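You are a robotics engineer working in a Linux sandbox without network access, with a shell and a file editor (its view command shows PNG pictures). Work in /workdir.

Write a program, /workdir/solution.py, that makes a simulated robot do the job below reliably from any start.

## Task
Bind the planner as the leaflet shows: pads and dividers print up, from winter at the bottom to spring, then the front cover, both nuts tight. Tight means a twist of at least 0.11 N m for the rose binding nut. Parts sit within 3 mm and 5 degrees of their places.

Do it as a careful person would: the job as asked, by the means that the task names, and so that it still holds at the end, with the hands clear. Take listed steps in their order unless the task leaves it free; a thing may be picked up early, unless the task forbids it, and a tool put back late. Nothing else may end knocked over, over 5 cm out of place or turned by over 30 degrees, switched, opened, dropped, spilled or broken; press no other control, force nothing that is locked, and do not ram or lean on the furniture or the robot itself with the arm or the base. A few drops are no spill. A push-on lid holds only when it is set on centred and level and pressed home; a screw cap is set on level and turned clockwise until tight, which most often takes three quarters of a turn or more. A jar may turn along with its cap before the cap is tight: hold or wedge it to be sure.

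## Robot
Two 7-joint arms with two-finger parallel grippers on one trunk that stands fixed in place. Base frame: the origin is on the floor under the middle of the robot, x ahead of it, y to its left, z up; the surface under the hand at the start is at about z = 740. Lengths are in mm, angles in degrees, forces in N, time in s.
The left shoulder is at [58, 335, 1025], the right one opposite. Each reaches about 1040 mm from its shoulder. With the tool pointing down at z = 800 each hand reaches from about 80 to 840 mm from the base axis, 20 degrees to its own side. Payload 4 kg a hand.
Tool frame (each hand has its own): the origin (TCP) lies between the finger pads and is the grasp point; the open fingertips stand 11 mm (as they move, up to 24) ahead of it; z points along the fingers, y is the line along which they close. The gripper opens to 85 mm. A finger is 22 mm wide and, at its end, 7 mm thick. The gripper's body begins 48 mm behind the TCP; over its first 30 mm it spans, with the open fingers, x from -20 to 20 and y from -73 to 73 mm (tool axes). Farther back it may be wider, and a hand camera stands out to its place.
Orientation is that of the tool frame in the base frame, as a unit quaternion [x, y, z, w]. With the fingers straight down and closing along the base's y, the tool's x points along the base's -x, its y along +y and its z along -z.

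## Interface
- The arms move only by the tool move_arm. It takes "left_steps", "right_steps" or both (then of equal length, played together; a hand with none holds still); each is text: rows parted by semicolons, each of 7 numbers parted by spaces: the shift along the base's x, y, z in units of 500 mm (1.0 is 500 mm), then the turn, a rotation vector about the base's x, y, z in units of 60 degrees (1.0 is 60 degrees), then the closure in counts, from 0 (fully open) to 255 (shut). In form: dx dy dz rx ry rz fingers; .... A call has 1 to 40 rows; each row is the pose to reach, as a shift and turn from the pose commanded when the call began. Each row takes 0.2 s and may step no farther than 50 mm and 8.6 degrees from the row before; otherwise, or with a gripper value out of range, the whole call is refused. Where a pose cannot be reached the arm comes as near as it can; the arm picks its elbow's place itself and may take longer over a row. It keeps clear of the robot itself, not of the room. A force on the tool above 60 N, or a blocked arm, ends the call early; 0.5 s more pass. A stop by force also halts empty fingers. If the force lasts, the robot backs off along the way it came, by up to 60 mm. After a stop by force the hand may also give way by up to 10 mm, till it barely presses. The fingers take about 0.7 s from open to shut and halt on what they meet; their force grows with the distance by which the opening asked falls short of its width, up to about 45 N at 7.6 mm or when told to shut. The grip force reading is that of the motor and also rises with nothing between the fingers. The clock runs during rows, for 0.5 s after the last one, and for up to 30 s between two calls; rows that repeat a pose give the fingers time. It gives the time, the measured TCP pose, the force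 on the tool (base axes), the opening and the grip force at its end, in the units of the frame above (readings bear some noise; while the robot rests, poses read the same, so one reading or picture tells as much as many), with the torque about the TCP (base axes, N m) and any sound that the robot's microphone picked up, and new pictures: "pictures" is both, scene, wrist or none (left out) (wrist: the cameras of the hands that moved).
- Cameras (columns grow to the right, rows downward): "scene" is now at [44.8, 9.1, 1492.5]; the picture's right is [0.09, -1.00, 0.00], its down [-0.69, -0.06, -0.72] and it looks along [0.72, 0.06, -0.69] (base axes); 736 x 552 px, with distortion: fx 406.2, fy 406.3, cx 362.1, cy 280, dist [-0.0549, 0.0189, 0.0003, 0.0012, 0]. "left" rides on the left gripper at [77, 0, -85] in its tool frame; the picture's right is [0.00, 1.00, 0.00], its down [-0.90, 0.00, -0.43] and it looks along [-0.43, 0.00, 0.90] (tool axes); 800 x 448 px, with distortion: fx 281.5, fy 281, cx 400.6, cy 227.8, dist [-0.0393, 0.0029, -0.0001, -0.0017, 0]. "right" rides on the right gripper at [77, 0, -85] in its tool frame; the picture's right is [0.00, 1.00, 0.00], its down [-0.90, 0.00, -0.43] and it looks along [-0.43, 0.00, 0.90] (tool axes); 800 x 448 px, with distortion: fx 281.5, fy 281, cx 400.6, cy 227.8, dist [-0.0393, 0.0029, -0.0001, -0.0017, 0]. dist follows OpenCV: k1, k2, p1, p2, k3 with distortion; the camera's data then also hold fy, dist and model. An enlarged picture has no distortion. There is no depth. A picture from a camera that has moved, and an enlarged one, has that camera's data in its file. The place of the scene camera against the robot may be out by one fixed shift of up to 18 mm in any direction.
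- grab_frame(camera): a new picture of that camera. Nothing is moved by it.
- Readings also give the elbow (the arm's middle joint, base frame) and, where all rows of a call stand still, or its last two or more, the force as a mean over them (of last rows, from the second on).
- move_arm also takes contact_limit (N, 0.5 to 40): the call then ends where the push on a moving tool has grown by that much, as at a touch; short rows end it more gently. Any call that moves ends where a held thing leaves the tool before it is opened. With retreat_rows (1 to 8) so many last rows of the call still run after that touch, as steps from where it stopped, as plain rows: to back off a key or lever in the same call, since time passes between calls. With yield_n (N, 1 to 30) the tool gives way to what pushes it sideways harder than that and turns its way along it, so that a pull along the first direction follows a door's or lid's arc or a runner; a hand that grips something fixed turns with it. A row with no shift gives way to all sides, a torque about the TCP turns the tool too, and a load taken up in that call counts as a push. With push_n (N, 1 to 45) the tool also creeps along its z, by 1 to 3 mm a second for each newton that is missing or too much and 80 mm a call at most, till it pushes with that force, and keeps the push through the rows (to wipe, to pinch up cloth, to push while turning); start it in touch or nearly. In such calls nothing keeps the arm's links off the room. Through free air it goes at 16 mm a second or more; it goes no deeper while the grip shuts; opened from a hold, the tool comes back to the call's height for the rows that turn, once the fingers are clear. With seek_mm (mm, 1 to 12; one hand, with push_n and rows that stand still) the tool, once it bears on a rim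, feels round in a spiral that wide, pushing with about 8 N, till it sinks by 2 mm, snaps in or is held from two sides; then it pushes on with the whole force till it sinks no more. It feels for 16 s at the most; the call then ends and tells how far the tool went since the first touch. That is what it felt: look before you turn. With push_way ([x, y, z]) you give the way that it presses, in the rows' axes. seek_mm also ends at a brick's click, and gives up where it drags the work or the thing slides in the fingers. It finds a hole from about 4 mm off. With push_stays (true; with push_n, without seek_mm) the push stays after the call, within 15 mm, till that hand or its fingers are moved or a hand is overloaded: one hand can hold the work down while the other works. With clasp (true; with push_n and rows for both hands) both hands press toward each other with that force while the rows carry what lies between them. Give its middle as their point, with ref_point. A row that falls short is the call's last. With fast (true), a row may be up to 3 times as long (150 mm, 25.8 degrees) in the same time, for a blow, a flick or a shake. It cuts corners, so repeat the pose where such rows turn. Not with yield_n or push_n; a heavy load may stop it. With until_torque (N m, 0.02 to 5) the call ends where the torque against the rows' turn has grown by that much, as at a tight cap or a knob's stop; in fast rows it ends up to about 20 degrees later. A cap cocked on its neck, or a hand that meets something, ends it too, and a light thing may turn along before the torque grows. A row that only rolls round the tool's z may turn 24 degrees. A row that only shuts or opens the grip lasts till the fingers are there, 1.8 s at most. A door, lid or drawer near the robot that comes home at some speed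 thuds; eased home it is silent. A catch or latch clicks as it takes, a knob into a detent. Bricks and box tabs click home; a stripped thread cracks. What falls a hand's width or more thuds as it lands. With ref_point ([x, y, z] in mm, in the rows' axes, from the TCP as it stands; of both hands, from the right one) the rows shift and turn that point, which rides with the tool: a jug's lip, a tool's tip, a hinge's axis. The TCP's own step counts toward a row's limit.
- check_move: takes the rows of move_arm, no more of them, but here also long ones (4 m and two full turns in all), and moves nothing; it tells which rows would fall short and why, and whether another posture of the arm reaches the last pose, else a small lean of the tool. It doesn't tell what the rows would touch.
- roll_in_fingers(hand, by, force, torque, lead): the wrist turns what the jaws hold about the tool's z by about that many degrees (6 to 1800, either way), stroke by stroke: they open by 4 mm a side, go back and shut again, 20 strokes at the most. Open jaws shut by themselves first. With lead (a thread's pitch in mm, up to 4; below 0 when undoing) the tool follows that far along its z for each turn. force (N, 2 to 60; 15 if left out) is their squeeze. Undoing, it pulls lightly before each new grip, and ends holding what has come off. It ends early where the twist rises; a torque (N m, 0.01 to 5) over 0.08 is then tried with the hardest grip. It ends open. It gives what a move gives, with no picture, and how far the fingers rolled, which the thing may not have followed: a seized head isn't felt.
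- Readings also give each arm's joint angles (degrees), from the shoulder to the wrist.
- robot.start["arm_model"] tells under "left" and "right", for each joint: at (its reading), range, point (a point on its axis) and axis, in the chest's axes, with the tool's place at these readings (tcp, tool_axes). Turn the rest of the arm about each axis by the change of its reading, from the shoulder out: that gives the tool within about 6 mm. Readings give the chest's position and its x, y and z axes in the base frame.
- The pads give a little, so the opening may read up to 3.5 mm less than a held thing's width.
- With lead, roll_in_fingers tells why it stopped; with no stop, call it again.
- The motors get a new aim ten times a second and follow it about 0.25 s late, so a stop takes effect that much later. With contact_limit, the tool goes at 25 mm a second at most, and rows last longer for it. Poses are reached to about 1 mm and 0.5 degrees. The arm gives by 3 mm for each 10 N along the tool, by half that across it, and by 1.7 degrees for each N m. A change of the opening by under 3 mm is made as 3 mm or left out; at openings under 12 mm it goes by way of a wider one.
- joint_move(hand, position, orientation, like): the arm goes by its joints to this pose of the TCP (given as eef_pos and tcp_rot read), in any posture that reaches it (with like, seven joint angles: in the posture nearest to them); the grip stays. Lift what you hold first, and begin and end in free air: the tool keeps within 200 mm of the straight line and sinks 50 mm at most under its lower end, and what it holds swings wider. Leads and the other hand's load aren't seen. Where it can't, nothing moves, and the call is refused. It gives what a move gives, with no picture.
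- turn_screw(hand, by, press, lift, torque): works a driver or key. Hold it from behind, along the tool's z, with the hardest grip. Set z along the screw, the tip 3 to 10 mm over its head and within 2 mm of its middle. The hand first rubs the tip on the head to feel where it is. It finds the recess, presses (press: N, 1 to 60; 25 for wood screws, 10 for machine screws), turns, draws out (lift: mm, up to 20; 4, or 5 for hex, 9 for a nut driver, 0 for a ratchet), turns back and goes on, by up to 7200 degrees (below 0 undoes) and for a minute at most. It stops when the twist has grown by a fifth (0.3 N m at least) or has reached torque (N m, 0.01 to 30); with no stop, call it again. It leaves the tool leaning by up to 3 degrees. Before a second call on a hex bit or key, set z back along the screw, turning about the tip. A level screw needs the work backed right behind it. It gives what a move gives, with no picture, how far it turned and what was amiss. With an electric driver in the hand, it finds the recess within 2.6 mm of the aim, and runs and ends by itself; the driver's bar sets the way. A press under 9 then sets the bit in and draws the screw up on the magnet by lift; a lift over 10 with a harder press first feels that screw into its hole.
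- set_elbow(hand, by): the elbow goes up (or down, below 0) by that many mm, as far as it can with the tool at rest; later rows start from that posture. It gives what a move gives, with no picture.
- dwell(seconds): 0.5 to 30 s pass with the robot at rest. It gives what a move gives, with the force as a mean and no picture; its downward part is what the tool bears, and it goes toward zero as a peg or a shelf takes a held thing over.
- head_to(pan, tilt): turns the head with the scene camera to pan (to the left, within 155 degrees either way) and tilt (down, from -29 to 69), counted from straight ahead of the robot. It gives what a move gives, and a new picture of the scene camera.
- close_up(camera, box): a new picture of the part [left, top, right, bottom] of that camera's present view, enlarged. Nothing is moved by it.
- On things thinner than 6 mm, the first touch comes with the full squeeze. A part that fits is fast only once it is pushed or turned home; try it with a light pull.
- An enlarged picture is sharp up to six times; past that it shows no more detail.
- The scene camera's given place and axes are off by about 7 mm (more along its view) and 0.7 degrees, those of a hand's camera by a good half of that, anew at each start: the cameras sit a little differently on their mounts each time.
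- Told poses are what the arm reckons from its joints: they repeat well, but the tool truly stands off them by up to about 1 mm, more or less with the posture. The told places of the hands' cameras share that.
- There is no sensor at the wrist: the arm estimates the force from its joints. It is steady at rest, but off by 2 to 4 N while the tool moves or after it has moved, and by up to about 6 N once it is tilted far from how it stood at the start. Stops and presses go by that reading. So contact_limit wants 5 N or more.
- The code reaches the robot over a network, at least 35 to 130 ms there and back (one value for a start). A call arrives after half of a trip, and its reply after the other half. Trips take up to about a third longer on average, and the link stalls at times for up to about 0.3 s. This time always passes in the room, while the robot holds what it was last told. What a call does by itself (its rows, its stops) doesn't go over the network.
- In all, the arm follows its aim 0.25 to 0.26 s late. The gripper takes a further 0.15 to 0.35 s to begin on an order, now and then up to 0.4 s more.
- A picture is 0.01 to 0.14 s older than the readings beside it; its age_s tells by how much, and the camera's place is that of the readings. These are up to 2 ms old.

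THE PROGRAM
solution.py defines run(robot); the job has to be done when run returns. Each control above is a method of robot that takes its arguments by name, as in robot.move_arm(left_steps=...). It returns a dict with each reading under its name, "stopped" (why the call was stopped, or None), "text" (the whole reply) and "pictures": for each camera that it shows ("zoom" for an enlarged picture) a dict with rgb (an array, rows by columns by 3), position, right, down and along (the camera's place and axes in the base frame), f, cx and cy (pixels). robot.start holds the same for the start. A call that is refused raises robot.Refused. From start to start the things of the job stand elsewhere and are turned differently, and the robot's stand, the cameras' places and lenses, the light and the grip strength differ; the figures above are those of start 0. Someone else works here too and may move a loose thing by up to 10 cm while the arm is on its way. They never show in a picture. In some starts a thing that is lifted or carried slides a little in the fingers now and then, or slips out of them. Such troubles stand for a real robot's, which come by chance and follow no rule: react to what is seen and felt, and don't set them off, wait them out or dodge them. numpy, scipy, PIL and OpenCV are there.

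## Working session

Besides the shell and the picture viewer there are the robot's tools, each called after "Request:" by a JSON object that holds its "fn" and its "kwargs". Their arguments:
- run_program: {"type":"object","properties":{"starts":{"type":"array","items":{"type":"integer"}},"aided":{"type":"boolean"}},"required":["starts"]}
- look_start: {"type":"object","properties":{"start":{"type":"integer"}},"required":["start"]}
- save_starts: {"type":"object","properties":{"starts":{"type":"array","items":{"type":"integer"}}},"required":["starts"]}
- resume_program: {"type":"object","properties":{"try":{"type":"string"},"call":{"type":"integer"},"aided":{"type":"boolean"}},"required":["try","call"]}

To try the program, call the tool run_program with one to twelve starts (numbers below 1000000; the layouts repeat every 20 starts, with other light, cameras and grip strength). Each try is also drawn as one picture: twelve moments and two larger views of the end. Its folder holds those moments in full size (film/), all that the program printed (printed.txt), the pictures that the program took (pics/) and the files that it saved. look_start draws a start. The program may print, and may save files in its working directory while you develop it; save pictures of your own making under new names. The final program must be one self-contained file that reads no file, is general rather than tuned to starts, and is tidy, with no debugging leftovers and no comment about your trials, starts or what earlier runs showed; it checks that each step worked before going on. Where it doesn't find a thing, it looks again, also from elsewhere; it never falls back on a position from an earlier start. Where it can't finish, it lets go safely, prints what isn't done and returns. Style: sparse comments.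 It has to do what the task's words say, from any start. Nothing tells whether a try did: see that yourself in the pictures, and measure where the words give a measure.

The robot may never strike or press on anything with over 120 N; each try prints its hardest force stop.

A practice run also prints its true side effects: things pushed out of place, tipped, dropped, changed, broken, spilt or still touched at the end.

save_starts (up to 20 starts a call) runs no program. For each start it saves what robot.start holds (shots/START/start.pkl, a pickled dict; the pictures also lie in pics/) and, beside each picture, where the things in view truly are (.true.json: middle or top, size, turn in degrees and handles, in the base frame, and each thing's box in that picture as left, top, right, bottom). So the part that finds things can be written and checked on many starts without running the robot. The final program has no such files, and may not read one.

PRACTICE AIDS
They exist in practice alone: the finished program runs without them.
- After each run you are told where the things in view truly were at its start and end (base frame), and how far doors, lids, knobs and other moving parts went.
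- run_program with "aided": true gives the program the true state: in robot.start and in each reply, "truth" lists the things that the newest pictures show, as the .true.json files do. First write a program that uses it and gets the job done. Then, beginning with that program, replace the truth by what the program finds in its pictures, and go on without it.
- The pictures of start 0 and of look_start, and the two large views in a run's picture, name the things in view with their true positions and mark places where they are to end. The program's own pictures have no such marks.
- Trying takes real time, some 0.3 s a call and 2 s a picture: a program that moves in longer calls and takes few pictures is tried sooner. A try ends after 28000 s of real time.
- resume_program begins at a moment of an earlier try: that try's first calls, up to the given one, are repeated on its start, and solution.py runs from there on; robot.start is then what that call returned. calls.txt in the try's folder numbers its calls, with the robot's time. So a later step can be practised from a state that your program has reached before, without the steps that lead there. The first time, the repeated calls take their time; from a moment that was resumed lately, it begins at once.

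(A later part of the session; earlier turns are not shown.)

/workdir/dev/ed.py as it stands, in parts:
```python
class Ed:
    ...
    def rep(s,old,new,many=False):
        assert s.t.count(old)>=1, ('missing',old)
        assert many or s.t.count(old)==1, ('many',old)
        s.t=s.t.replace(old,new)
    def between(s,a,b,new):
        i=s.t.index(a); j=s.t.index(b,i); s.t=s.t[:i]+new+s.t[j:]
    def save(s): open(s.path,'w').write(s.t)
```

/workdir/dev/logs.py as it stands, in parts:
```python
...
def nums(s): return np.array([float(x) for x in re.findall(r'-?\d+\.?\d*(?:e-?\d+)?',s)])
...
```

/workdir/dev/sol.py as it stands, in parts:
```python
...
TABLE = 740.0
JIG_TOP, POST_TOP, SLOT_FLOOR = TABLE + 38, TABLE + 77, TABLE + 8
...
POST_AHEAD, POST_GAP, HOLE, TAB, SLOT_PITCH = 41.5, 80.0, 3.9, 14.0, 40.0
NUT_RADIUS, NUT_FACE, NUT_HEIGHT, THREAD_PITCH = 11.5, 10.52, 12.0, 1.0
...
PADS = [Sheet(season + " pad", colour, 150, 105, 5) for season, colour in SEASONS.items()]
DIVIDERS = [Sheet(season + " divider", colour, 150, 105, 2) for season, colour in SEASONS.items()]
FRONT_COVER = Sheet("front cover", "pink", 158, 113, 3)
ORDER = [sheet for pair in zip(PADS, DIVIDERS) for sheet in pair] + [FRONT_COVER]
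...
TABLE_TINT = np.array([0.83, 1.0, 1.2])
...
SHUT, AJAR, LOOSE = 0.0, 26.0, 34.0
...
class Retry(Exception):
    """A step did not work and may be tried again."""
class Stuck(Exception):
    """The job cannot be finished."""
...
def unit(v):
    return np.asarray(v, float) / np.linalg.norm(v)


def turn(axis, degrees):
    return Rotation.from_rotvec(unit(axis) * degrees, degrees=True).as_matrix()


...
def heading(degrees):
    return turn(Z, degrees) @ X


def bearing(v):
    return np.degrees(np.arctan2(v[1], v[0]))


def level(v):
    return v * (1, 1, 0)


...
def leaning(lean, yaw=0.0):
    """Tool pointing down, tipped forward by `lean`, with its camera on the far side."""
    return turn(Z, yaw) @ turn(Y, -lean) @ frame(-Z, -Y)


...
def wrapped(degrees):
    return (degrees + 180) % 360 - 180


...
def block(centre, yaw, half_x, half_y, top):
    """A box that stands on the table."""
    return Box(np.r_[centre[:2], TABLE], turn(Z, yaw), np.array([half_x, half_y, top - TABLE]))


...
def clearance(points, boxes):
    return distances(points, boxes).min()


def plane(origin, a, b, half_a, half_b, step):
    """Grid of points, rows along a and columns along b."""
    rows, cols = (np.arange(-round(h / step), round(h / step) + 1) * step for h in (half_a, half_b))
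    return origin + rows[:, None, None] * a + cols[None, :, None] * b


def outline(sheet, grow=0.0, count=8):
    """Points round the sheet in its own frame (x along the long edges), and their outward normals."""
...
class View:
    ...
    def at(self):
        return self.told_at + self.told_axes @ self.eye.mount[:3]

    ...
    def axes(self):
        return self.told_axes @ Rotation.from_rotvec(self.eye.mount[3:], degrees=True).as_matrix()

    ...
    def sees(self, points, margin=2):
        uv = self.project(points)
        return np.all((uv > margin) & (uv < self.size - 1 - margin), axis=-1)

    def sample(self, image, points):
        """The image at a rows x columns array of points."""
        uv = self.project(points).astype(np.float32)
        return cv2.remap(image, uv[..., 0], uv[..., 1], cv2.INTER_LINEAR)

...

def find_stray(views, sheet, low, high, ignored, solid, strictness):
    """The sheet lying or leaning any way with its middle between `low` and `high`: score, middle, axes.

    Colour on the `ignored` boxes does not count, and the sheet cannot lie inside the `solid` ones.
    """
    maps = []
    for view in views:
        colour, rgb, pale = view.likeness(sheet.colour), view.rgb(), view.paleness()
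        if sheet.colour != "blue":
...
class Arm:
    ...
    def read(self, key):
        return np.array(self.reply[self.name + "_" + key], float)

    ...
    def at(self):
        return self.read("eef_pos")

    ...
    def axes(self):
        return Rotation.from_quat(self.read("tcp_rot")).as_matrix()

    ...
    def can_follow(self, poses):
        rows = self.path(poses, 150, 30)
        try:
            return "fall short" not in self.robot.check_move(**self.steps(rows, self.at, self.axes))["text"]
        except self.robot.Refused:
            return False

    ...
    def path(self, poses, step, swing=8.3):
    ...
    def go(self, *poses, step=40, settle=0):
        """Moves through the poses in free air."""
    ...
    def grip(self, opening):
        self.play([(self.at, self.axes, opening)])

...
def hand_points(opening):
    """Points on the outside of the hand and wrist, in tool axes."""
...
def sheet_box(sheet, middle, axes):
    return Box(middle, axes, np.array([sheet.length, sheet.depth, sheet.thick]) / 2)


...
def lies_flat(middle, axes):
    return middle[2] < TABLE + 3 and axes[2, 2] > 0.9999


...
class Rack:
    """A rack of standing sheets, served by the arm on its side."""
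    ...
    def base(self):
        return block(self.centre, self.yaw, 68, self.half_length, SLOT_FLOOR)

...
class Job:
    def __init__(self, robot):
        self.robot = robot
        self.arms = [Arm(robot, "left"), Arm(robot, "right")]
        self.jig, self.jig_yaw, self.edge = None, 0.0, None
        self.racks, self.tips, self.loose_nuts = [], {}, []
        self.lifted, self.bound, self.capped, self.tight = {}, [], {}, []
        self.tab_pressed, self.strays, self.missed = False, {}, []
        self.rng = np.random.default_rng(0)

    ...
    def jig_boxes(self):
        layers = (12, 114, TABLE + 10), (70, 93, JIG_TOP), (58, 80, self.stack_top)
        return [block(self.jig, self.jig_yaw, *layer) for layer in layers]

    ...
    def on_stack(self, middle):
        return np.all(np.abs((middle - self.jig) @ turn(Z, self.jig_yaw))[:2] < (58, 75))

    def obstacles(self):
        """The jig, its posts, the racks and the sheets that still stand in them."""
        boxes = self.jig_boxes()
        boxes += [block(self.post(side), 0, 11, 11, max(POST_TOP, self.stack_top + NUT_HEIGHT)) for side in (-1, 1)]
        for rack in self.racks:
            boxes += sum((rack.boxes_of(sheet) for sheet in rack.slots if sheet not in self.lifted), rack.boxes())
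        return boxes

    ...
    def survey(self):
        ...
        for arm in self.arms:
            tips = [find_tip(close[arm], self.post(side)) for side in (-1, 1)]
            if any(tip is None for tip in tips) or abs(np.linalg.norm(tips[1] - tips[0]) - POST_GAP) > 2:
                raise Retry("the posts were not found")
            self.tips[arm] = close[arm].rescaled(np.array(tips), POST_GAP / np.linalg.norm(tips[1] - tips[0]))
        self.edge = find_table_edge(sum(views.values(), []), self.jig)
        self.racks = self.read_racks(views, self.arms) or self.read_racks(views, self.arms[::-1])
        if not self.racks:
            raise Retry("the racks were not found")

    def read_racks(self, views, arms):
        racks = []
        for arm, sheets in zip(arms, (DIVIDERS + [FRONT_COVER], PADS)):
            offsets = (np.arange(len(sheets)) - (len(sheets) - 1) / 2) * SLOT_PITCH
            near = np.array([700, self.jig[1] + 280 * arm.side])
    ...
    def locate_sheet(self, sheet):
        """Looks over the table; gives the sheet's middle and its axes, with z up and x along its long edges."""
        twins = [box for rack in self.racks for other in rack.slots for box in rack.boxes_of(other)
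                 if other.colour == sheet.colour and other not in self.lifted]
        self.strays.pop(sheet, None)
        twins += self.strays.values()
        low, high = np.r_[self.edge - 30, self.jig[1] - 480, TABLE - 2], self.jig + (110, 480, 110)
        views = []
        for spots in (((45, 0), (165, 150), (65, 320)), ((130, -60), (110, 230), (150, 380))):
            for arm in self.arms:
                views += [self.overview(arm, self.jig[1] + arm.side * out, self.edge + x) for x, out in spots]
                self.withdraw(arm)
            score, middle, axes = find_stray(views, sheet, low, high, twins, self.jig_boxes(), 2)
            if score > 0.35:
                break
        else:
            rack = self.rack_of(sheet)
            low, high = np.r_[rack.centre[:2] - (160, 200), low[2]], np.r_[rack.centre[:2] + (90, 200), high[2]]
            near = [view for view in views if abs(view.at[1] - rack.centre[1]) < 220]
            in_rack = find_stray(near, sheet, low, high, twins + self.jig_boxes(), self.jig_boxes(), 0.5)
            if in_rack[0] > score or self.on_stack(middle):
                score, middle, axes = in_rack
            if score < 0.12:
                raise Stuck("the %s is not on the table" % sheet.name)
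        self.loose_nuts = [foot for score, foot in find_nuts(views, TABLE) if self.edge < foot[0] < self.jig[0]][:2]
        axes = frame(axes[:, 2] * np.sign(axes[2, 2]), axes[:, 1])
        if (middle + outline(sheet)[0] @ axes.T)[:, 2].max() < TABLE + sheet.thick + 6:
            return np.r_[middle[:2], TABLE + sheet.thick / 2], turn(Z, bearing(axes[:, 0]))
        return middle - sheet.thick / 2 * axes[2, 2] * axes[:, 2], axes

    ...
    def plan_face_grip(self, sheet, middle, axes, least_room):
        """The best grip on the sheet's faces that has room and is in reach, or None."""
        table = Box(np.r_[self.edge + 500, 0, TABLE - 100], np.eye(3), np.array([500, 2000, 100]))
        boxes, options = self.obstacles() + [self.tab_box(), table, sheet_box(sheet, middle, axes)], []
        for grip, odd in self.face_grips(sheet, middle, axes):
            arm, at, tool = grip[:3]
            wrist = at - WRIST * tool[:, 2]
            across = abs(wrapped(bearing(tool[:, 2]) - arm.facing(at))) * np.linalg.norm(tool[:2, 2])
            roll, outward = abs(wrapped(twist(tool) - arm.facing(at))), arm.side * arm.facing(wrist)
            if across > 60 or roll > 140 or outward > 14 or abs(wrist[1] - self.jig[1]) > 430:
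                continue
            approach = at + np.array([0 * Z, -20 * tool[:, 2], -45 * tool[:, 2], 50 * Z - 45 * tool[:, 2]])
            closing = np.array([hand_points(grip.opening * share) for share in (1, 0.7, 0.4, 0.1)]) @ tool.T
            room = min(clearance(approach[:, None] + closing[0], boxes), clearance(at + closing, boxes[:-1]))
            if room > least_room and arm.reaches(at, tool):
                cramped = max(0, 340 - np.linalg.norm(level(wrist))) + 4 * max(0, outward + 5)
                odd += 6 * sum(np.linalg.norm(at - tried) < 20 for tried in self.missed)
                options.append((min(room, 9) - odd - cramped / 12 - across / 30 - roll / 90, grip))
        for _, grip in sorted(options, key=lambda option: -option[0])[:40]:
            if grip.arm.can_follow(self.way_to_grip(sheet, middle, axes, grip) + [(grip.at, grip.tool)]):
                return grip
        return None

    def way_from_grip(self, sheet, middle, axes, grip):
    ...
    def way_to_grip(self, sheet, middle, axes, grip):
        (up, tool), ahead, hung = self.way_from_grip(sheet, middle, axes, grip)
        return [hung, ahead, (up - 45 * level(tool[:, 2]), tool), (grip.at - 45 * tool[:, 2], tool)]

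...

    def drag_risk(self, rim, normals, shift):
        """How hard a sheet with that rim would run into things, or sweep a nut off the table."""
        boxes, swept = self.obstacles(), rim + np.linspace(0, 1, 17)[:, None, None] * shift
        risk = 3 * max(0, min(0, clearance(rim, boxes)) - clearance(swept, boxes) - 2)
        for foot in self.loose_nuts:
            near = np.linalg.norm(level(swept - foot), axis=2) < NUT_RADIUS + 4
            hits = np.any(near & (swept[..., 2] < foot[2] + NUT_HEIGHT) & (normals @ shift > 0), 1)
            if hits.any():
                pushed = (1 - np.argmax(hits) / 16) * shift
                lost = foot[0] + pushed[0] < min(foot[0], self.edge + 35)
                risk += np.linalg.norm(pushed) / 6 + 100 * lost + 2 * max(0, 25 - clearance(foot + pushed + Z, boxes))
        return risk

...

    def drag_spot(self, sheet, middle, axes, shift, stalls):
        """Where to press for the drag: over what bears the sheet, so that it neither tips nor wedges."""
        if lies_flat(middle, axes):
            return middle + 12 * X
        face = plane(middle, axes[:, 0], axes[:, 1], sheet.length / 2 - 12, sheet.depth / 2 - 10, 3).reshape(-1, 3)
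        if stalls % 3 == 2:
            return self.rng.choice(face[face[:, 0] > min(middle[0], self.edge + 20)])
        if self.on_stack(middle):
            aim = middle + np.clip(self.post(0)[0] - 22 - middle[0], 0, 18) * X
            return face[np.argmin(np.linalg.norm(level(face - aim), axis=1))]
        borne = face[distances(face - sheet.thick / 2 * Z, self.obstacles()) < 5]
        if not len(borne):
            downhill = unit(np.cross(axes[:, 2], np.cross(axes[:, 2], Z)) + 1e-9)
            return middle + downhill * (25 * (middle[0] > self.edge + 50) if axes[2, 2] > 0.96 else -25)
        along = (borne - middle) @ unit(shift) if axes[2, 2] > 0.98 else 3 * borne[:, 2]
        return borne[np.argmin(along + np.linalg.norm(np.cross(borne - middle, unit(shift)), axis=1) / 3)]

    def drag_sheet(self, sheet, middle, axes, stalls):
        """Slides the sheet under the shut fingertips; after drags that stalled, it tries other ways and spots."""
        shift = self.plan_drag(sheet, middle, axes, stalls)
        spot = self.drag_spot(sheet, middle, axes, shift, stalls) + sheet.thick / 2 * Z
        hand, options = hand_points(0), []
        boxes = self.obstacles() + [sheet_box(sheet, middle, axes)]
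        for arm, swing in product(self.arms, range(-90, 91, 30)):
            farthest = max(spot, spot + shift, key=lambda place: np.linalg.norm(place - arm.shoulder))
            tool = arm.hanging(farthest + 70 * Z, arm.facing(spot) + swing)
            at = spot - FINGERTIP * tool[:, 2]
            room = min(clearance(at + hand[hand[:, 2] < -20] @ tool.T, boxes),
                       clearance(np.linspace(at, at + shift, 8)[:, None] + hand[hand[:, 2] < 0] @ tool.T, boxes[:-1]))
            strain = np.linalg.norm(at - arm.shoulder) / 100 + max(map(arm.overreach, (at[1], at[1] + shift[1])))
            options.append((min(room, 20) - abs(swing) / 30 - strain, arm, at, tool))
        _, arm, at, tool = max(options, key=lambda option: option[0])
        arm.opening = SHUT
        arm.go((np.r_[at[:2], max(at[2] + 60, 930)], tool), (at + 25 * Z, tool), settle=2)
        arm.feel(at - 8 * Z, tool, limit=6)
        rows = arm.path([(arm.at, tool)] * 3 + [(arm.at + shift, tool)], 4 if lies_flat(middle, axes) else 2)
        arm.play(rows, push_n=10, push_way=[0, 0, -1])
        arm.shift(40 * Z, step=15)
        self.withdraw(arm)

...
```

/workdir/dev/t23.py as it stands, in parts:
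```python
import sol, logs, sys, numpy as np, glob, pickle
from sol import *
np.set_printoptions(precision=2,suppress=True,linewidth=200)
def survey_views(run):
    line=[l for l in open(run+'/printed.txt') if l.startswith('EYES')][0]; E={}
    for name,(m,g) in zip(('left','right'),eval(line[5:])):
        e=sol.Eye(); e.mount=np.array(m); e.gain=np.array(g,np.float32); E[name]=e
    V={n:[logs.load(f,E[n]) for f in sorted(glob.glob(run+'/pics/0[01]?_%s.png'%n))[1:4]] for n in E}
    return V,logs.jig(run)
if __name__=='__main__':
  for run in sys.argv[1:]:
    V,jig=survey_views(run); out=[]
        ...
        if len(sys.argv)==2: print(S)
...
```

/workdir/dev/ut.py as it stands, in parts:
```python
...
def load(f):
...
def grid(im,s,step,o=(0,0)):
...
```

```bash
cd /workdir; grep -E "find_stray|= plan_drag|= drag_spot|Trying|= plan_face|find_nuts|table_edge|calibrate" runs/037_start71/printed.txt | sed -E 's/  +/ /g' | cut -c1-170 | head -48
```

```text
 = calibrate ([813.94 -30.68 778. ], -0.06, 0.18)
 = find_table_edge 573.94
Trying again: the left hand did not arrive (stopped in row 9 (left hand): the held thing left the tool; the commanded pose is now the measured one)
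 = find_stray (0.97, [666.53 74.09 771.95], [[ 0.83 -0.43 -0.37] [ 0.39 0.9 -0.18] [ 0.41 0. 0.91]])
 = find_nuts ((0.96, [674.5 -93. 740. ]))
 = plan_drag [-24.59 -91.76 0. ]
 = drag_spot [686.03 129.79 789.49]
 = find_stray (0.77, [639.43 -7.05 747.95], [[ 0.9 -0.43 -0.08] [ 0.43 0.9 -0.04] [ 0.09 -0. 1. ]])
 = find_nuts ((0.96, [674.5 -93. 740. ]))
 = plan_drag [ -0. -70. 0.]
 = drag_spot [616.99 -17.63 744.7 ]
 = find_stray (0.78, [640.21 -78.21 747.4 ], [[-0.97 0.23 -0.08] [-0.23 -0.97 -0.01] [-0.08 0.01 1. ]])
 = find_nuts ((0.95, [ 683.5 -148.5 740. ]))
 = plan_drag [ 0. 95. 0.]
 = drag_spot [615.55 -81.12 744.32]
 = find_stray (0.84, [641.48 18.79 746.88], [[ 0.93 -0.35 -0.07] [ 0.35 0.94 -0.03] [ 0.08 0. 1. ]])
 = find_nuts ((0.96, [ 683.5 -147. 740. ]))
 = plan_drag [ -0. -95. 0.]
 = drag_spot [618.66 8.97 743.88]
 = find_stray (0.79, [645.21 -76.86 747.25], [[ 0.97 -0.23 -0.07] [ 0.23 0.97 -0.02] [ 0.07 -0. 1. ]])
 = find_nuts ((0.96, [ 683.5 -148.5 740. ]), (0.73, [716.5 -18. 740. ]))
 = plan_drag [ 0. 45. 0.]
 = drag_spot [620.96 -82.38 744.46]
 = find_stray (0.73, [645.1 -30.71 747.37], [[ 0.95 -0.3 -0.07] [ 0.3 0.95 -0.03] [ 0.07 0.01 1. ]])
 = find_nuts ((0.96, [ 683.5 -148.5 740. ]), (0.72, [710.5 33. 740. ]))
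 = plan_drag [ -0. -70. 0.]
 = drag_spot [622. -39.9 744.58]
 = find_stray (0.88, [ 645.2 -100.32 747.56], [[-0.98 0.21 -0.06] [-0.21 -0.98 -0.03] [-0.07 -0.01 1. ]])
 = find_nuts ((0.95, [ 686.5 -172.5 740. ]), (0.90, [718. -37.5 740. ]))
 = plan_drag [ 0. 45. 0.]
 = drag_spot [ 622.21 -109.8 744.85]
 = find_stray (0.75, [645.69 -55.67 747.19], [[-0.96 0.27 -0.06] [-0.27 -0.96 -0.03] [-0.07 -0.02 1. ]])
 = find_nuts ((0.95, [ 686.5 -172.5 740. ]), (0.90, [715. 12. 740.]))
 = plan_drag [ -0. -45. 0.]
 = drag_spot [623.72 -67.32 744.43]
 = find_stray (0.89, [646.17 -99.53 740.99], [[ 0.97 -0.23 -0. ] [ 0.23 0.97 0. ] [ 0. -0. 1. ]])
 = find_nuts ((0.97, [718. -28.5 740. ]), (0.94, [ 686.5 -171. 740. ]))
 = plan_drag [-56.24 56.24 0. ]
 = drag_spot [658.17 -99.53 741. ]
 = find_stray (0.73, [590.51 -46.05 740.66], [[-0.97 0.23 0.01] [-0.23 -0.97 0. ] [ 0.01 0. 1. ]])
 = find_nuts ((0.96, [718. -28.5 740. ]), (0.95, [ 686.5 -172.5 740. ]))
 = plan_face_grip right at [521.91 -84.04 741. ] z [0.81 0.58 0. ] y [ 0. 0. -1.] open 34 dip 0
 = find_nuts ((0.97, [ 686.5 -172.5 740. ]), (0.95, [719.5 -28.5 740. ]))
 = find_nuts ((0.43, [742. -43.5 809. ]), (0.41, [ 670. -127.5 809. ]))
 = find_nuts ((0.98, [ 685. -172.5 740. ]), (0.97, [718. -28.5 740. ]), (0.73, [ 571. -138. 740.]), (0.46, [760. -61.5 740. ]), (0.45, [760. -46.5 740. ]))
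 = find_nuts ((0.96, [ 686.5 -172.5 740. ]), (0.47, [916. 12. 740.]), (0.44, [916. 37.5 740. ]))
 = find_nuts ((0.92, [857.5 9. 809. ]), (0.59, [706. 451.5 809. ]), (0.53, [733. 453. 809.]), (0.42, [742. -48. 809.]), (0.41, [ 670. -141. 809.]))
 = find_nuts ((0.97, [ 686.5 -171. 740. ]), (0.46, [536.5 -67.5 740. ]), (0.44, [568. 114. 740.]), (0.40, [569.5 4.5 740. ]))
```

```bash
cd /workdir/dev; cat > /tmp/p.py <<'EOF'
from ed import Ed
e=Ed()
e.rep('''def find_stray(views, sheet,''','''def find_clutter(views, grid):
    """A block round the things that lie on that part of the table, or None."""
    odd, table = np.ones(grid.shape[:2], np.uint8), np.log(TABLE_TINT)
    for view in views:
        rgb = view.sample(view.rgb(), grid) + 1e-3
        tint = np.log(rgb / rgb[..., 1:2])
        tint -= np.clip(tint @ table / (table @ table), 0, 2)[..., None] * table
        odd &= ((np.linalg.norm(tint, axis=2) > 0.2) | (rgb.max(2) < 0.2)) & view.sees(grid)
    spots = grid[cv2.morphologyEx(odd, cv2.MORPH_OPEN, np.ones((5, 5), np.uint8)) > 0]
    if not len(spots):
        return None
    return block((spots.min(0) + spots.max(0)) / 2, 0, *np.ptp(spots, axis=0)[:2] / 2 + 10, TABLE + 40)


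def find_stray(views, sheet,''')
e.rep('''        self.racks, self.tips, self.loose_nuts = [], {}, []''','''        self.racks, self.clutter, self.tips, self.loose_nuts = [], [], {}, []''')
e.rep('''        """The jig, its posts, the racks and the sheets that still stand in them."""
        boxes = self.jig_boxes()
''','''        """The jig, its posts, the racks, the sheets that still stand in them, and what lies beyond them."""
        boxes = self.jig_boxes() + self.clutter
''')
e.rep('''            raise Retry("the racks were not found")
''','''            raise Retry("the racks were not found")
        self.clutter = []
        for rack in self.racks:
            beyond = np.array([self.edge + 205, rack.centre[1] + 300 * rack.arm.side, TABLE + 10])
            self.clutter += filter(None, [find_clutter(views[rack.arm][1:], plane(beyond, X, Y, 190, 130, 3))])
''')
e.rep('''        low, high = np.r_[self.edge - 30, self.jig[1] - 480, TABLE - 2], self.jig + (110, 480, 110)''',
      '''        low, high = np.r_[self.edge - 30, self.jig[1] - 560, TABLE - 2], self.jig + (110, 560, 110)''')
e.rep('''(160, 200), low[2]], np.r_[rack.centre[:2] + (90, 200), high[2]]''','''(160, 230), low[2]], np.r_[rack.centre[:2] + (90, 230), high[2]]''')
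e.rep('''        twins += self.strays.values()
''','''        twins += [*self.strays.values(), *self.clutter]
''')
e.rep('''            if grip.arm.can_follow(self.way_to_grip(sheet, middle, axes, grip) + [(grip.at, grip.tool)]):
                return grip
        return None
''','''            way = self.way_to_grip(sheet, middle, axes, grip) + [(grip.at, grip.tool)]
            if self.clears_other_hand(grip.arm, way) and grip.arm.can_follow(way):
                return grip
        return None

    def clears_other_hand(self, arm, poses):
        hand, other = hand_points(85), self.other(arm)
        waiting = other.at + hand @ other.axes.T
        return all(cdist(at + hand @ axes.T, waiting).min() > 25 for at, axes, _ in arm.path(poses, 30, 15))
''')
e.between('''    def drag_risk(self''','''    def drag_spot(self''','''    def drag_risk(self, rim, normals, moved):
        """How hard a sheet would run into things, or sweep a nut off the table, as its rim is moved."""
        boxes, swept, shift = self.obstacles(), np.linspace(rim, moved, 17), np.mean(moved - rim, 0)
        risk = 3 * max(0, min(0, clearance(rim, boxes)) - clearance(swept, boxes) - 2)
        for foot in self.loose_nuts:
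            near = np.linalg.norm(level(swept - foot), axis=2) < NUT_RADIUS + 4
            hits = np.any(near & (swept[..., 2] < foot[2] + NUT_HEIGHT) & (normals @ shift > 0), 1)
            if hits.any():
                pushed = (1 - np.argmax(hits) / 16) * shift
                lost = foot[0] + pushed[0] < min(foot[0], self.edge + 35)
                risk += np.linalg.norm(pushed) / 6 + 100 * lost + 2 * max(0, 25 - clearance(foot + pushed + Z, boxes))
        return risk

    def plan_drag(self, sheet, middle, axes, stalls):
        """The shift and spin that make the sheet overhang the stack or the table, or take it off what it leans on."""
        if self.on_stack(middle) and stalls < 4:
            return level(self.jig - (45 + 2 * stalls) * heading(self.jig_yaw) - middle), 0
        goal, flat = self.edge + 16, lies_flat(middle, axes)
        propped_behind = axes[2, 2] > 0.99 and axes[0, 2] < -2 * abs(axes[1, 2])
        nearest = goal if flat or propped_behind else min(middle[0] + 1, self.edge + 65)
        rim, normals = (part @ axes.T for part in outline(sheet))
        askew = flat * wrapped(2 * bearing(axes[:, 0])) / 2
        best, plan = np.inf, None
        for way in map(heading, range(0, 360, 15)):
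            chance = 8 * min(stalls, 3) * self.rng.random()
            for length, rate in product(((goal - middle[0]) / min(way[0], -0.01), 45, 70, 95, 120), {0, 0.4 * flat}):
                end, spin = middle + length * way, -np.clip(askew, -rate * length, rate * length)
                if not 4 + 20 * (stalls > 0) < length < 200 or end[0] < nearest - 2:
                    continue
                moved = end + rim @ turn(Z, spin).T
                lying = level(moved) + (TABLE + 2) * Z
                cost = self.drag_risk(middle + rim, normals, moved) + chance + abs(spin) / 5
                cost += length / 40 + abs(end[1] - self.jig[1]) / 30 + (end[0] - goal) / 20 + 5 * (end[0] > goal + 1)
                cost += self.drag_risk(lying, normals, lying + (goal - end[0]) * X) / (3 if flat else 10)
                cost += max(0, 4 - clearance(lying, self.obstacles()))
                if not flat:
                    cost -= min(length, 90) * (0.5 + 0.5 * way @ unit(level(axes[:, 2]) + 1e-6)) / 3
                if cost < best:
                    best, plan = cost, (length * way, spin)
        if best > 90:
            raise Stuck("there is no way to slide the %s clear" % sheet.name)
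        return plan

''')
e.rep('''(25 * (middle[0] > self.edge + 50) if axes[2, 2] > 0.96 else -25)''','''(25 * (middle[0] + min(shift[0], 0) > self.edge + 50) if axes[2, 2] > 0.96 else -25)''')
e.between('''    def drag_sheet(self''','''        boxes = self.obstacles() + [sheet_box(sheet, middle, axes)]
        for arm, swing''','''    def drag_sheet(self, sheet, middle, axes, stalls):
        """Slides the sheet under the fingertips; after drags that stalled, it tries other ways and spots."""
        shift, spin = self.plan_drag(sheet, middle, axes, stalls)
        spot = self.drag_spot(sheet, middle, axes, shift, stalls) + sheet.thick / 2 * Z
        opening, swings = (AJAR, [0]) if spin else (SHUT, range(-90, 91, 30))
        hand, options = hand_points(opening), []
''')
e.rep('''product(self.arms, range(-90, 91, 30)):
            farthest''','''product(self.arms, swings):
            farthest''')
e.rep('''        arm.opening = SHUT
        arm.go((np.r_[at[:2], max(at[2] + 60, 930)]''','''        arm.opening = opening
        arm.go((np.r_[at[:2], max(at[2] + 60, 930)]''')
e.rep('''        rows = arm.path([(arm.at, tool)] * 3 + [(arm.at + shift, tool)], 4 if''','''        end = middle + shift + turn(Z, spin) @ (arm.at - middle), turn(Z, spin) @ tool
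        rows = arm.path([(arm.at, tool)] * 3 + [end], 4 if''')
e.save()
EOF
cat ed.py; cp /tmp/p.py p6.py; python3 p6.py; diff sol_v9.py sol.py | grep -c '^>'; awk 'length>120 {print FNR": "length}' sol.py; sed -n '/def drag_spot/,/nuts$/p' sol.py
```

```text
class Ed:
    def __init__(s, path='sol.py'): s.path=path; s.t=open(path).read()
    def rep(s,old,new,many=False):
        assert s.t.count(old)>=1, ('missing',old)
        assert many or s.t.count(old)==1, ('many',old)
        s.t=s.t.replace(old,new)
    def between(s,a,b,new):
        i=s.t.index(a); j=s.t.index(b,i); s.t=s.t[:i]+new+s.t[j:]
    def save(s): open(s.path,'w').write(s.t)
56
1450: 123
    def drag_spot(self, sheet, middle, axes, shift, stalls):
        """Where to press for the drag: over what bears the sheet, so that it neither tips nor wedges."""
        if lies_flat(middle, axes):
            return middle + 12 * X
        face = plane(middle, axes[:, 0], axes[:, 1], sheet.length / 2 - 12, sheet.depth / 2 - 10, 3).reshape(-1, 3)
        if stalls % 3 == 2:
            return self.rng.choice(face[face[:, 0] > min(middle[0], self.edge + 20)])
        if self.on_stack(middle):
            aim = middle + np.clip(self.post(0)[0] - 22 - middle[0], 0, 18) * X
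            return face[np.argmin(np.linalg.norm(level(face - aim), axis=1))]
        borne = face[distances(face - sheet.thick / 2 * Z, self.obstacles()) < 5]
        if not len(borne):
            downhill = unit(np.cross(axes[:, 2], np.cross(axes[:, 2], Z)) + 1e-9)
            return middle + downhill * (25 * (middle[0] + min(shift[0], 0) > self.edge + 50) if axes[2, 2] > 0.96 else -25)
        along = (borne - middle) @ unit(shift) if axes[2, 2] > 0.98 else 3 * borne[:, 2]
        return borne[np.argmin(along + np.linalg.norm(np.cross(borne - middle, unit(shift)), axis=1) / 3)]

    def drag_sheet(self, sheet, middle, axes, stalls):
        """Slides the sheet under the fingertips; after drags that stalled, it tries other ways and spots."""
        shift, spin = self.plan_drag(sheet, middle, axes, stalls)
        spot = self.drag_spot(sheet, middle, axes, shift, stalls) + sheet.thick / 2 * Z
        opening, swings = (AJAR, [0]) if spin else (SHUT, range(-90, 91, 30))
        hand, options = hand_points(opening), []
        boxes = self.obstacles() + [sheet_box(sheet, middle, axes)]
        for arm, swing in product(self.arms, swings):
            farthest = max(spot, spot + shift, key=lambda place: np.linalg.norm(place - arm.shoulder))
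            tool = arm.hanging(farthest + 70 * Z, arm.facing(spot) + swing)
            at = spot - FINGERTIP * tool[:, 2]
            room = min(clearance(at + hand[hand[:, 2] < -20] @ tool.T, boxes),
                       clearance(np.linspace(at, at + shift, 8)[:, None] + hand[hand[:, 2] < 0] @ tool.T, boxes[:-1]))
            strain = np.linalg.norm(at - arm.shoulder) / 100 + max(map(arm.overreach, (at[1], at[1] + shift[1])))
            options.append((min(room, 20) - abs(swing) / 30 - strain, arm, at, tool))
        _, arm, at, tool = max(options, key=lambda option: option[0])
        arm.opening = opening
        arm.go((np.r_[at[:2], max(at[2] + 60, 930)], tool), (at + 25 * Z, tool), settle=2)
        arm.feel(at - 8 * Z, tool, limit=6)
        end = middle + shift + turn(Z, spin) @ (arm.at - middle), turn(Z, spin) @ tool
        rows = arm.path([(arm.at, tool)] * 3 + [end], 4 if lies_flat(middle, axes) else 2)
        arm.play(rows, push_n=10, push_way=[0, 0, -1])
        arm.shift(40 * Z, step=15)
        self.withdraw(arm)

    # ------------------------------------------------------------ nuts
```

```bash
cd /workdir/dev; cat > p7.py <<'EOF'
from ed import Ed
e=Ed()
e.rep('''            return middle + downhill * (25 * (middle[0] + min(shift[0], 0) > self.edge + 50) if axes[2, 2] > 0.96 else -25)
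''','''            well_inside = middle[0] + min(shift[0], 0) > self.edge + 50
            return middle + downhill * (25 * well_inside if axes[2, 2] > 0.96 else -25)
''')
e.rep('''    """A block round the things that lie on that part of the table, or None."""''','''    """Yields a block round the things that lie on that part of the table, if there are any."""''')
e.rep('''    if not len(spots):
        return None
    return block((spots''','''    if len(spots):
        yield block((spots''')
e.rep('''filter(None, [find_clutter(views[rack.arm][1:], plane(beyond, X, Y, 190, 130, 3))])''','''find_clutter(views[rack.arm][1:], plane(beyond, X, Y, 190, 130, 3))''')
e.save()
EOF
python3 p7.py; cat > t27.py <<'EOF'
# offline jobs with clutter
import sol, logs, numpy as np, pickle, glob, time
from sol import *
from t23 import survey_views
np.set_printoptions(precision=0,suppress=True,linewidth=200)
class R: start=pickle.load(open('../shots/12/start.pkl','rb')); Refused=KeyError
def make(run):
    L=open(run+'/printed.txt').read().splitlines()
    job=Job(R); cal=logs.nums([l for l in L if '= calibrate' in l][0]); job.jig=cal[:3]; job.edge=logs.nums([l for l in L if '= find_table_edge' in l][0])[0]
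    job.bound=ORDER[:3]; job.lifted=dict.fromkeys(ORDER[:4],1)
    for s,sheets in zip([logs.nums(l)[1:5] for l in L if '= find_slots' in l][:2],(DIVIDERS+[FRONT_COVER],PADS)):
        off=(np.arange(len(sheets))-(len(sheets)-1)/2)*40
        job.racks.append(Rack(job.arms[int(s[1]<job.jig[1])],dict(zip(sheets,off)),s[:3],s[3]))
    V,_=survey_views(run)
    for rack in job.racks:
        beyond=np.array([job.edge+205,rack.centre[1]+300*rack.arm.side,TABLE+10])
        job.clutter+=find_clutter(V[rack.arm.name][1:],plane(beyond,X,Y,190,130,3))
    for a in job.arms:
        a.reply={a.name+'_eef_pos':a.home,a.name+'_tcp_rot':Rotation.from_matrix(leaning(0)).as_quat()}; a.can_follow=lambda p:True
    return job
if __name__=='__main__':
    for run in sorted(glob.glob('../runs/023_*')+glob.glob('../runs/031_*')+glob.glob('../runs/036_*')+glob.glob('../runs/037_*')):
        job=make(run)
        print(run[-11:],[(str((b.centre-b.half-job.jig)[:2]),str((b.centre+b.half-job.jig)[:2])) for b in job.clutter],[(str((r.centre-job.jig)[:2]),r.yaw) for r in job.racks])
EOF
python3 t27.py | sed 's/np.float64//g' | cut -c1-150
```

```text
023_start20 [('[-197.  532.]', '[ 81. 720.]')] [('[-58. 302.]', (21.0)), ('[ -46. -310.]', (-6.0))]
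023_start21 [('[-196.  530.]', '[ 76. 688.]')] [('[-124.  249.]', (-18.0)), ('[ -68. -252.]', (36.0))]
023_start22 [('[-198.  529.]', '[ 86. 729.]')] [('[ -5. 290.]', (-6.0)), ('[ -58. -255.]', (-6.0))]
023_start23 [('[-198.  531.]', '[ 80. 701.]')] [('[-137.  262.]', (6.0)), ('[ -86. -225.]', (-24.0))]
023_start24 [('[-197.  530.]', '[ 84. 679.]')] [('[-97. 240.]', (12.0)), ('[ -19. -234.]', (0.0))]
023_start25 [('[-197.  530.]', '[ 78. 691.]')] [('[-35. 252.]', (0.0)), ('[ -90. -229.]', (36.0))]
023_start26 [('[-197.  529.]', '[ 81. 717.]')] [('[-92. 290.]', (0.0)), ('[ -96. -300.]', (-24.0))]
023_start27 [('[-198.  531.]', '[ 80. 677.]')] [('[-139.  238.]', (0.0)), ('[ -81. -301.]', (6.0))]
023_start28 [('[-197.  532.]', '[ 96. 723.]')] [('[-21. 284.]', (15.0)), ('[ -80. -207.]', (30.0))]
023_start29 [('[-197.  531.]', '[ 81. 722.]')] [('[-70. 310.]', (-27.0)), ('[ -75. -252.]', (0.0))]
023_start30 [('[-198.  532.]', '[ 86. 702.]')] [('[-78. 263.]', (18.0)), ('[-140. -269.]', (-6.0))]
023_start31 [('[-199.  530.]', '[ 82. 709.]')] [('[-111.  270.]', (27.0)), ('[-118. -256.]', (0.0))]
031_start32 [('[-197.  532.]', '[ 81. 714.]')] [('[-63. 275.]', (24.0)), ('[  -9. -281.]', (-3.0))]
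031_start33 [('[-197.  530.]', '[ 84. 721.]')] [('[-34. 321.]', (-24.0)), ('[ -47. -231.]', (30.0))]
031_start34 [('[-197.  531.]', '[ 78. 719.]')] [('[-95. 289.]', (-12.0)), ('[ -53. -247.]', (-33.0))]
031_start35 [('[-197.  529.]', '[ 84. 720.]')] [('[-60. 302.]', (24.0)), ('[ -85. -294.]', (-21.0))]
031_start36 [('[-200.  531.]', '[102. 722.]')] [('[-56. 298.]', (-27.0)), ('[ -15. -267.]', (-27.0))]
031_start37 [('[-197.  531.]', '[ 78. 722.]')] [('[-16. 328.]', (-3.0)), ('[ -56. -268.]', (-21.0))]
031_start38 [('[-197.  532.]', '[ 78. 708.]')] [('[-72. 269.]', (24.0)), ('[ -47. -250.]', (24.0))]
031_start39 [('[-197.  531.]', '[ 81. 722.]')] [('[-81. 304.]', (-12.0)), ('[ -97. -237.]', (12.0))]
031_start43 [('[-198.  531.]', '[ 80. 701.]')] [('[-137.  262.]', (6.0)), ('[ -86. -225.]', (-24.0))]
031_start46 [('[-198.  529.]', '[ 83. 720.]')] [('[-91. 290.]', (0.0)), ('[ -97. -299.]', (-24.0))]
031_start47 [('[-198.  528.]', '[ 80. 677.]')] [('[-139.  238.]', (0.0)), ('[ -79. -300.]', (6.0))]
031_start51 [('[-198.  531.]', '[101. 710.]')] [('[-110.  271.]', (27.0)), ('[-117. -256.]', (0.0))]
36_start100 [('[-201.  532.]', '[ 83. 720.]')] [('[-58. 302.]', (21.0)), ('[ -44. -312.]', (-6.0))]
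36_start101 [('[-198.  529.]', '[ 77. 687.]')] [('[-121.  248.]', (-18.0)), ('[ -66. -251.]', (36.0))]
36_start103 [('[-198.  531.]', '[ 83. 701.]')] [('[-137.  262.]', (6.0)), ('[ -86. -225.]', (-24.0))]
36_start110 [('[-198.  529.]', '[ 83. 702.]')] [('[-78. 263.]', (18.0)), ('[-138. -270.]', (-6.0))]
36_start111 [('[-198.  531.]', '[ 83. 710.]')] [('[-111.  271.]', (27.0)), ('[-117. -256.]', (0.0))]
36_start114 [('[-197.  529.]', '[ 78. 720.]')] [('[-94. 290.]', (-12.0)), ('[ -52. -248.]', (-33.0))]
36_start116 [('[-197.  530.]', '[ 84. 724.]')] [('[-55. 300.]', (-27.0)), ('[ -16. -267.]', (-27.0))]
36_start119 [('[-198.  531.]', '[ 83. 725.]')] [('[-82. 304.]', (-12.0)), ('[ -96. -237.]', (12.0))]
037_start52 [('[-197.  531.]', '[ 78. 713.]')] [('[-64. 274.]', (24.0)), ('[ -10. -281.]', (-3.0))]
037_start53 [('[-200.  530.]', '[ 78. 721.]')] [('[-33. 321.]', (-24.0)), ('[ -47. -231.]', (30.0))]
037_start54 [('[-197.  528.]', '[ 84. 719.]')] [('[-95. 289.]', (-12.0)), ('[ -51. -248.]', (-33.0))]
037_start55 [('[-197.  531.]', '[ 78. 719.]')] [('[-57. 304.]', (24.0)), ('[ -86. -294.]', (-21.0))]
037_start56 [('[-197.  531.]', '[ 84. 722.]')] [('[-55. 298.]', (-27.0)), ('[ -15. -267.]', (-27.0))]
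037_start57 [('[-198.  528.]', '[ 86. 767.]')] [('[-18. 328.]', (-3.0)), ('[ -56. -268.]', (-21.0))]
037_start58 [('[-197.  532.]', '[ 78. 708.]')] [('[-71. 269.]', (24.0)), ('[ -48. -249.]', (24.0))]
037_start59 [('[-200.  531.]', '[ 81. 719.]')] [('[-81. 304.]', (-12.0)), ('[ -95. -237.]', (15.0))]
037_start60 [('[-198.  533.]', '[ 80. 724.]')] [('[-57. 303.]', (21.0)), ('[ -45. -310.]', (-6.0))]
037_start66 [('[-198.  532.]', '[ 80. 720.]')] [('[-91. 290.]', (0.0)), ('[ -95. -300.]', (-24.0))]
037_start67 [('[-198.  528.]', '[ 83. 677.]')] [('[-139.  238.]', (0.0)), ('[ -81. -301.]', (6.0))]
037_start71 [('[-198.  531.]', '[ 83. 710.]')] [('[-109.  271.]', (27.0)), ('[-116. -256.]', (0.0))]
```

```bash
cd /workdir/dev; cat > p8.py <<'EOF'
from ed import Ed
e=Ed()
e.rep('''    """Yields a block round the things that lie on that part of the table, if there are any."""''','''    """Yields a roomy block round each thing that lies on that part of the table."""''')
e.between('''    spots = grid[cv2.morphologyEx(odd''','''

def find_stray''','''    count, labels = cv2.connectedComponents(cv2.morphologyEx(odd, cv2.MORPH_OPEN, np.ones((4, 4), np.uint8)))
    for spots in (grid[labels == label] for label in range(1, count)):
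        yield block((spots.min(0) + spots.max(0)) / 2, 0, *np.ptp(spots, axis=0)[:2] / 2 + TAB, TABLE + 40)
''')
e.save()
EOF
python3 p8.py; cat > t28.py <<'EOF'
from t27 import *
import sys
from collections import Counter
rng=np.random.default_rng(int(sys.argv[1])); C=Counter()
def sim(job,sheet,m,ax):
    out=[]
    for k in range(7):
        g=job.plan_face_grip(sheet,m,ax,3) if m[0]<job.edge+50 else None
        if g: return out+['grip '+g.arm.name]
        try: sh,sp=job.plan_drag(sheet,m,ax,0)
        except Stuck: return out+['stuck']
        rim=outline(sheet)[0]@ax.T; sw=np.linspace(m+rim,m+sh+rim@turn(Z,sp).T,17)
        out.append('%s/%.0f c%.0f r%.0f'%(sh[:2],sp,clearance(sw,job.clutter),clearance(sw,sum((r.boxes() for r in job.racks),[]))))
        m,ax=m+sh,turn(Z,sp)@ax
    return out+['long']
job=make('../runs/037_start53'); print([(b.centre-b.half-job.jig)[:2] for b in job.clutter])
t=time.time(); print(sim(job,DIVIDERS[2],np.array([796.9,446.7,741]),turn(Z,158)),time.time()-t)
for run in sorted(glob.glob('../runs/023_*')+glob.glob('../runs/031_*'))[:20]:
    job=make(run)
    for rack in job.racks:
        sheet=list(rack.slots)[1]
        for k in range(200):
            yaw=rack.yaw+rng.normal(0,12)
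            m=np.r_[rack.centre[:2],TABLE+sheet.thick/2]+rack.arm.side*(rack.half_length+rng.uniform(54,85))*heading(rack.yaw+90)+rng.normal(0,20)*heading(rack.yaw)
            if clearance(m+outline(sheet)[0]@turn(Z,yaw).T,rack.boxes())>0 and clearance(m+outline(sheet)[0]@turn(Z,yaw).T,job.clutter)>-14: break
        else: continue
        r=sim(job,sheet,m,turn(Z,yaw)); C[r[-1]]+=1
        print(run[-2:],rack.arm.name[0],(m-job.jig)[:2],'%.0f'%yaw,*r)
print(C)
EOF
python3 t28.py 0
```

```text
[array([-201.,  631.]), array([-192.,  559.]), array([-105.,  565.]), array([-45., 658.]), array([-12., 529.]), array([ 30., 604.])]
['[-104.  -60.]/-0 c-13 r-12', '[-151.    0.]/-0 c70 r-11', 'grip right'] 6.461254119873047
20 l [-107.  465.] 23 [-116.  -31.]/-0 c28 r6 grip right
20 r [ -56. -477.] -5 [-167.   45.]/-0 c928 r1 grip left
21 l [-80. 428.] -2 [-142.    0.]/-0 c50 r1 grip right
21 r [  31. -387.] 21 [-104.  -60.]/-0 c843 r8 [-149.   40.]/-0 c880 r1 grip left
22 l [  8. 478.] -15 [-120.    0.]/-0 c-7 r4 [-112. -112.]/-0 c12 r2 grip right
22 r [ -77. -409.] -1 [-147.    0.]/-0 c885 r7 grip left
23 l [-149.  444.] 22 [-75. -20.]/-0 c41 r0 grip left
23 r [-148. -376.] -35 [-76.  44.]/-0 c810 r7 grip right
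24 l [-127.  416.] 18 [-96. -26.]/-0 c74 r8 grip right
24 r [  -3. -404.] -8 [-92.  25.]/-0 c859 r4 [-128.    0.]/-0 c859 r4 grip left
25 l [  4. 421.] -4 [-120.    0.]/4 c54 r4 [-107.    0.]/-0 c68 r7 grip right
25 r [  14. -360.] 58 [-67. -67.]/-0 c801 r5 [-170.    0.]/-0 c870 r0 grip left
26 l [-79. 479.] -14 [-144.    0.]/-0 c12 r12 grip left
26 r [-162. -436.] -30 [-61.  16.]/-0 c901 r2 grip right
27 l [-126.  429.] 19 [-98. -26.]/-0 c65 r1 grip left
27 r [ -26. -467.] 18 [-198.    0.]/-0 c927 r1 grip right
28 l [-52. 473.] -1 [-171.  -46.]/-0 c5 r13 grip right
28 r [   2. -342.] 31 [-104.  -60.]/-0 c794 r14 [-122.   33.]/-0 c840 r-2 grip left
29 l [-10. 475.] -35 [-92.  25.]/35 c-5 r4 [-121.  -32.]/-0 c7 r-1 grip right
29 r [ -64. -423.] -15 [-159.   43.]/-0 c875 r5 grip left
30 l [-105.  454.] 34 [-119.  -69.]/-0 c32 r2 grip right
30 r [-166. -436.] -9 [-58.  15.]/-0 c920 r17 grip left
31 l [-221.  425.] 29 grip right
31 r [ -98. -423.] -17 [-127.    0.]/-0 c893 r8 grip left
32 l [-120.  445.] 22 [-103.  -28.]/-0 c48 r15 grip right
32 r [ -14. -446.] -2 [-120.    0.]/-0 c924 r22 [-89. 154.]/-0 c785 r-2 grip left
33 l [ 58. 469.] -15 [-68.  18.]/-0 c-10 r-4 [-120.    0.]/15 c-7 r-11 [-93. -93.]/-0 c19 r0 grip right
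33 r [  34. -368.] 39 [-104.  -60.]/-0 c814 r7 [-153.   41.]/-0 c852 r-2 grip right
34 l [-71. 477.] -29 [-152.    0.]/29 c5 r9 grip right
34 r [-149. -375.] -50 [-74.  74.]/-0 c773 r-1 grip left
35 l [-128.  468.] 12 [-95. -26.]/-0 c31 r4 grip right
35 r [-146. -450.] -17 [-77.  45.]/-0 c898 r6 grip left
36 l [ 37. 464.] -22 [-92.  25.]/-0 c-7 r10 [-169.    0.]/22 c2 r-1 grip right
36 r [-120. -388.] -23 [-104.   60.]/-0 c817 r3 grip left
37 l [-82. 518.] 5 [-141. -141.]/-0 c-9 r-10 grip right
37 r [-118. -422.] -18 [-105.   28.]/-0 c886 r19 grip left
38 l [-118.  432.] 21 [-105.  -28.]/-0 c59 r3 grip right
38 r [  21. -392.] 11 [-116.  -31.]/-0 c858 r-1 [-128.    0.]/-0 c890 r0 grip left
39 l [-61. 487.] -22 [-162.    0.]/22 c2 r4 grip left
39 r [ -74. -399.] 20 [-149.  -40.]/-0 c857 r12 grip right
Counter({'grip right': 21, 'grip left': 19})
```

```bash
cd /workdir/dev; cat > p9.py <<'EOF'
from ed import Ed
e=Ed()
e.rep('''        risk = 3 * max(0, min(0, clearance(rim, boxes)) - clearance(swept, boxes) - 2)
''','''        solid = [rack.base(TABLE + 64) for rack in self.racks if rim[:, 2].max() < SLOT_FLOOR]
        depths = [min(0, clearance(rim, group)) - clearance(swept, group) for group in (boxes, solid, self.clutter)]
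        risk = 3 * max(0, max(depths) - 2)
''')
e.rep('''    def base(self):
        return block(self.centre, self.yaw, 68, self.half_length, SLOT_FLOOR)''','''    def base(self, top=SLOT_FLOOR):
        return block(self.centre, self.yaw, 68, self.half_length, top)''')
e.save()
EOF
python3 p9.py; python3 t28.py 0 | grep -v " r \["
```

```text
[array([-201.,  631.]), array([-192.,  559.]), array([-105.,  565.]), array([-45., 658.]), array([-12., 529.]), array([ 30., 604.])]
['[-116.   31.]/22 c-18 r-4', '[-139.  -37.]/-0 c-3 r0', 'grip right'] 7.378253936767578
20 l [-107.  465.] 23 [-116.  -31.]/-0 c28 r6 grip right
21 l [-80. 428.] -2 [-142.    0.]/-0 c50 r1 grip right
22 l [  8. 478.] -15 [-120.    0.]/-0 c-7 r4 [-112. -112.]/-0 c12 r2 grip right
23 l [-149.  444.] 22 [-75. -20.]/-0 c41 r0 grip left
24 l [-127.  416.] 18 [-96. -26.]/-0 c74 r8 grip right
25 l [  4. 421.] -4 [-120.    0.]/4 c54 r4 [-107.    0.]/-0 c68 r7 grip right
26 l [-79. 479.] -14 [-144.    0.]/-0 c12 r12 grip left
27 l [-126.  429.] 19 [-98. -26.]/-0 c65 r1 grip left
28 l [-52. 473.] -1 [-171.  -46.]/-0 c5 r13 grip right
29 l [-10. 475.] -35 [-92.  25.]/35 c-5 r4 [-121.  -32.]/-0 c7 r-1 grip right
30 l [-105.  454.] 34 [-119.  -69.]/-0 c32 r2 grip right
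31 l [-221.  425.] 29 grip right
32 l [-120.  445.] 22 [-103.  -28.]/-0 c48 r15 grip right
33 l [ 58. 469.] -15 [-116.   31.]/-0 c-10 r-4 [-70.   0.]/15 c-10 r-6 [-95. -95.]/-0 c6 r6 grip right
34 l [-71. 477.] -29 [-152.    0.]/29 c5 r9 grip right
35 l [-128.  468.] 12 [-95. -26.]/-0 c31 r4 grip right
36 l [ 37. 464.] -22 [-92.  25.]/-0 c-7 r10 [-169.    0.]/22 c2 r-1 grip right
37 l [-82. 518.] 5 [-141.  -38.]/-0 c-9 r12 grip right
38 l [-118.  432.] 21 [-105.  -28.]/-0 c59 r3 grip right
39 l [-61. 487.] -22 [-162.    0.]/22 c2 r4 grip left
Counter({'grip right': 21, 'grip left': 19})
```

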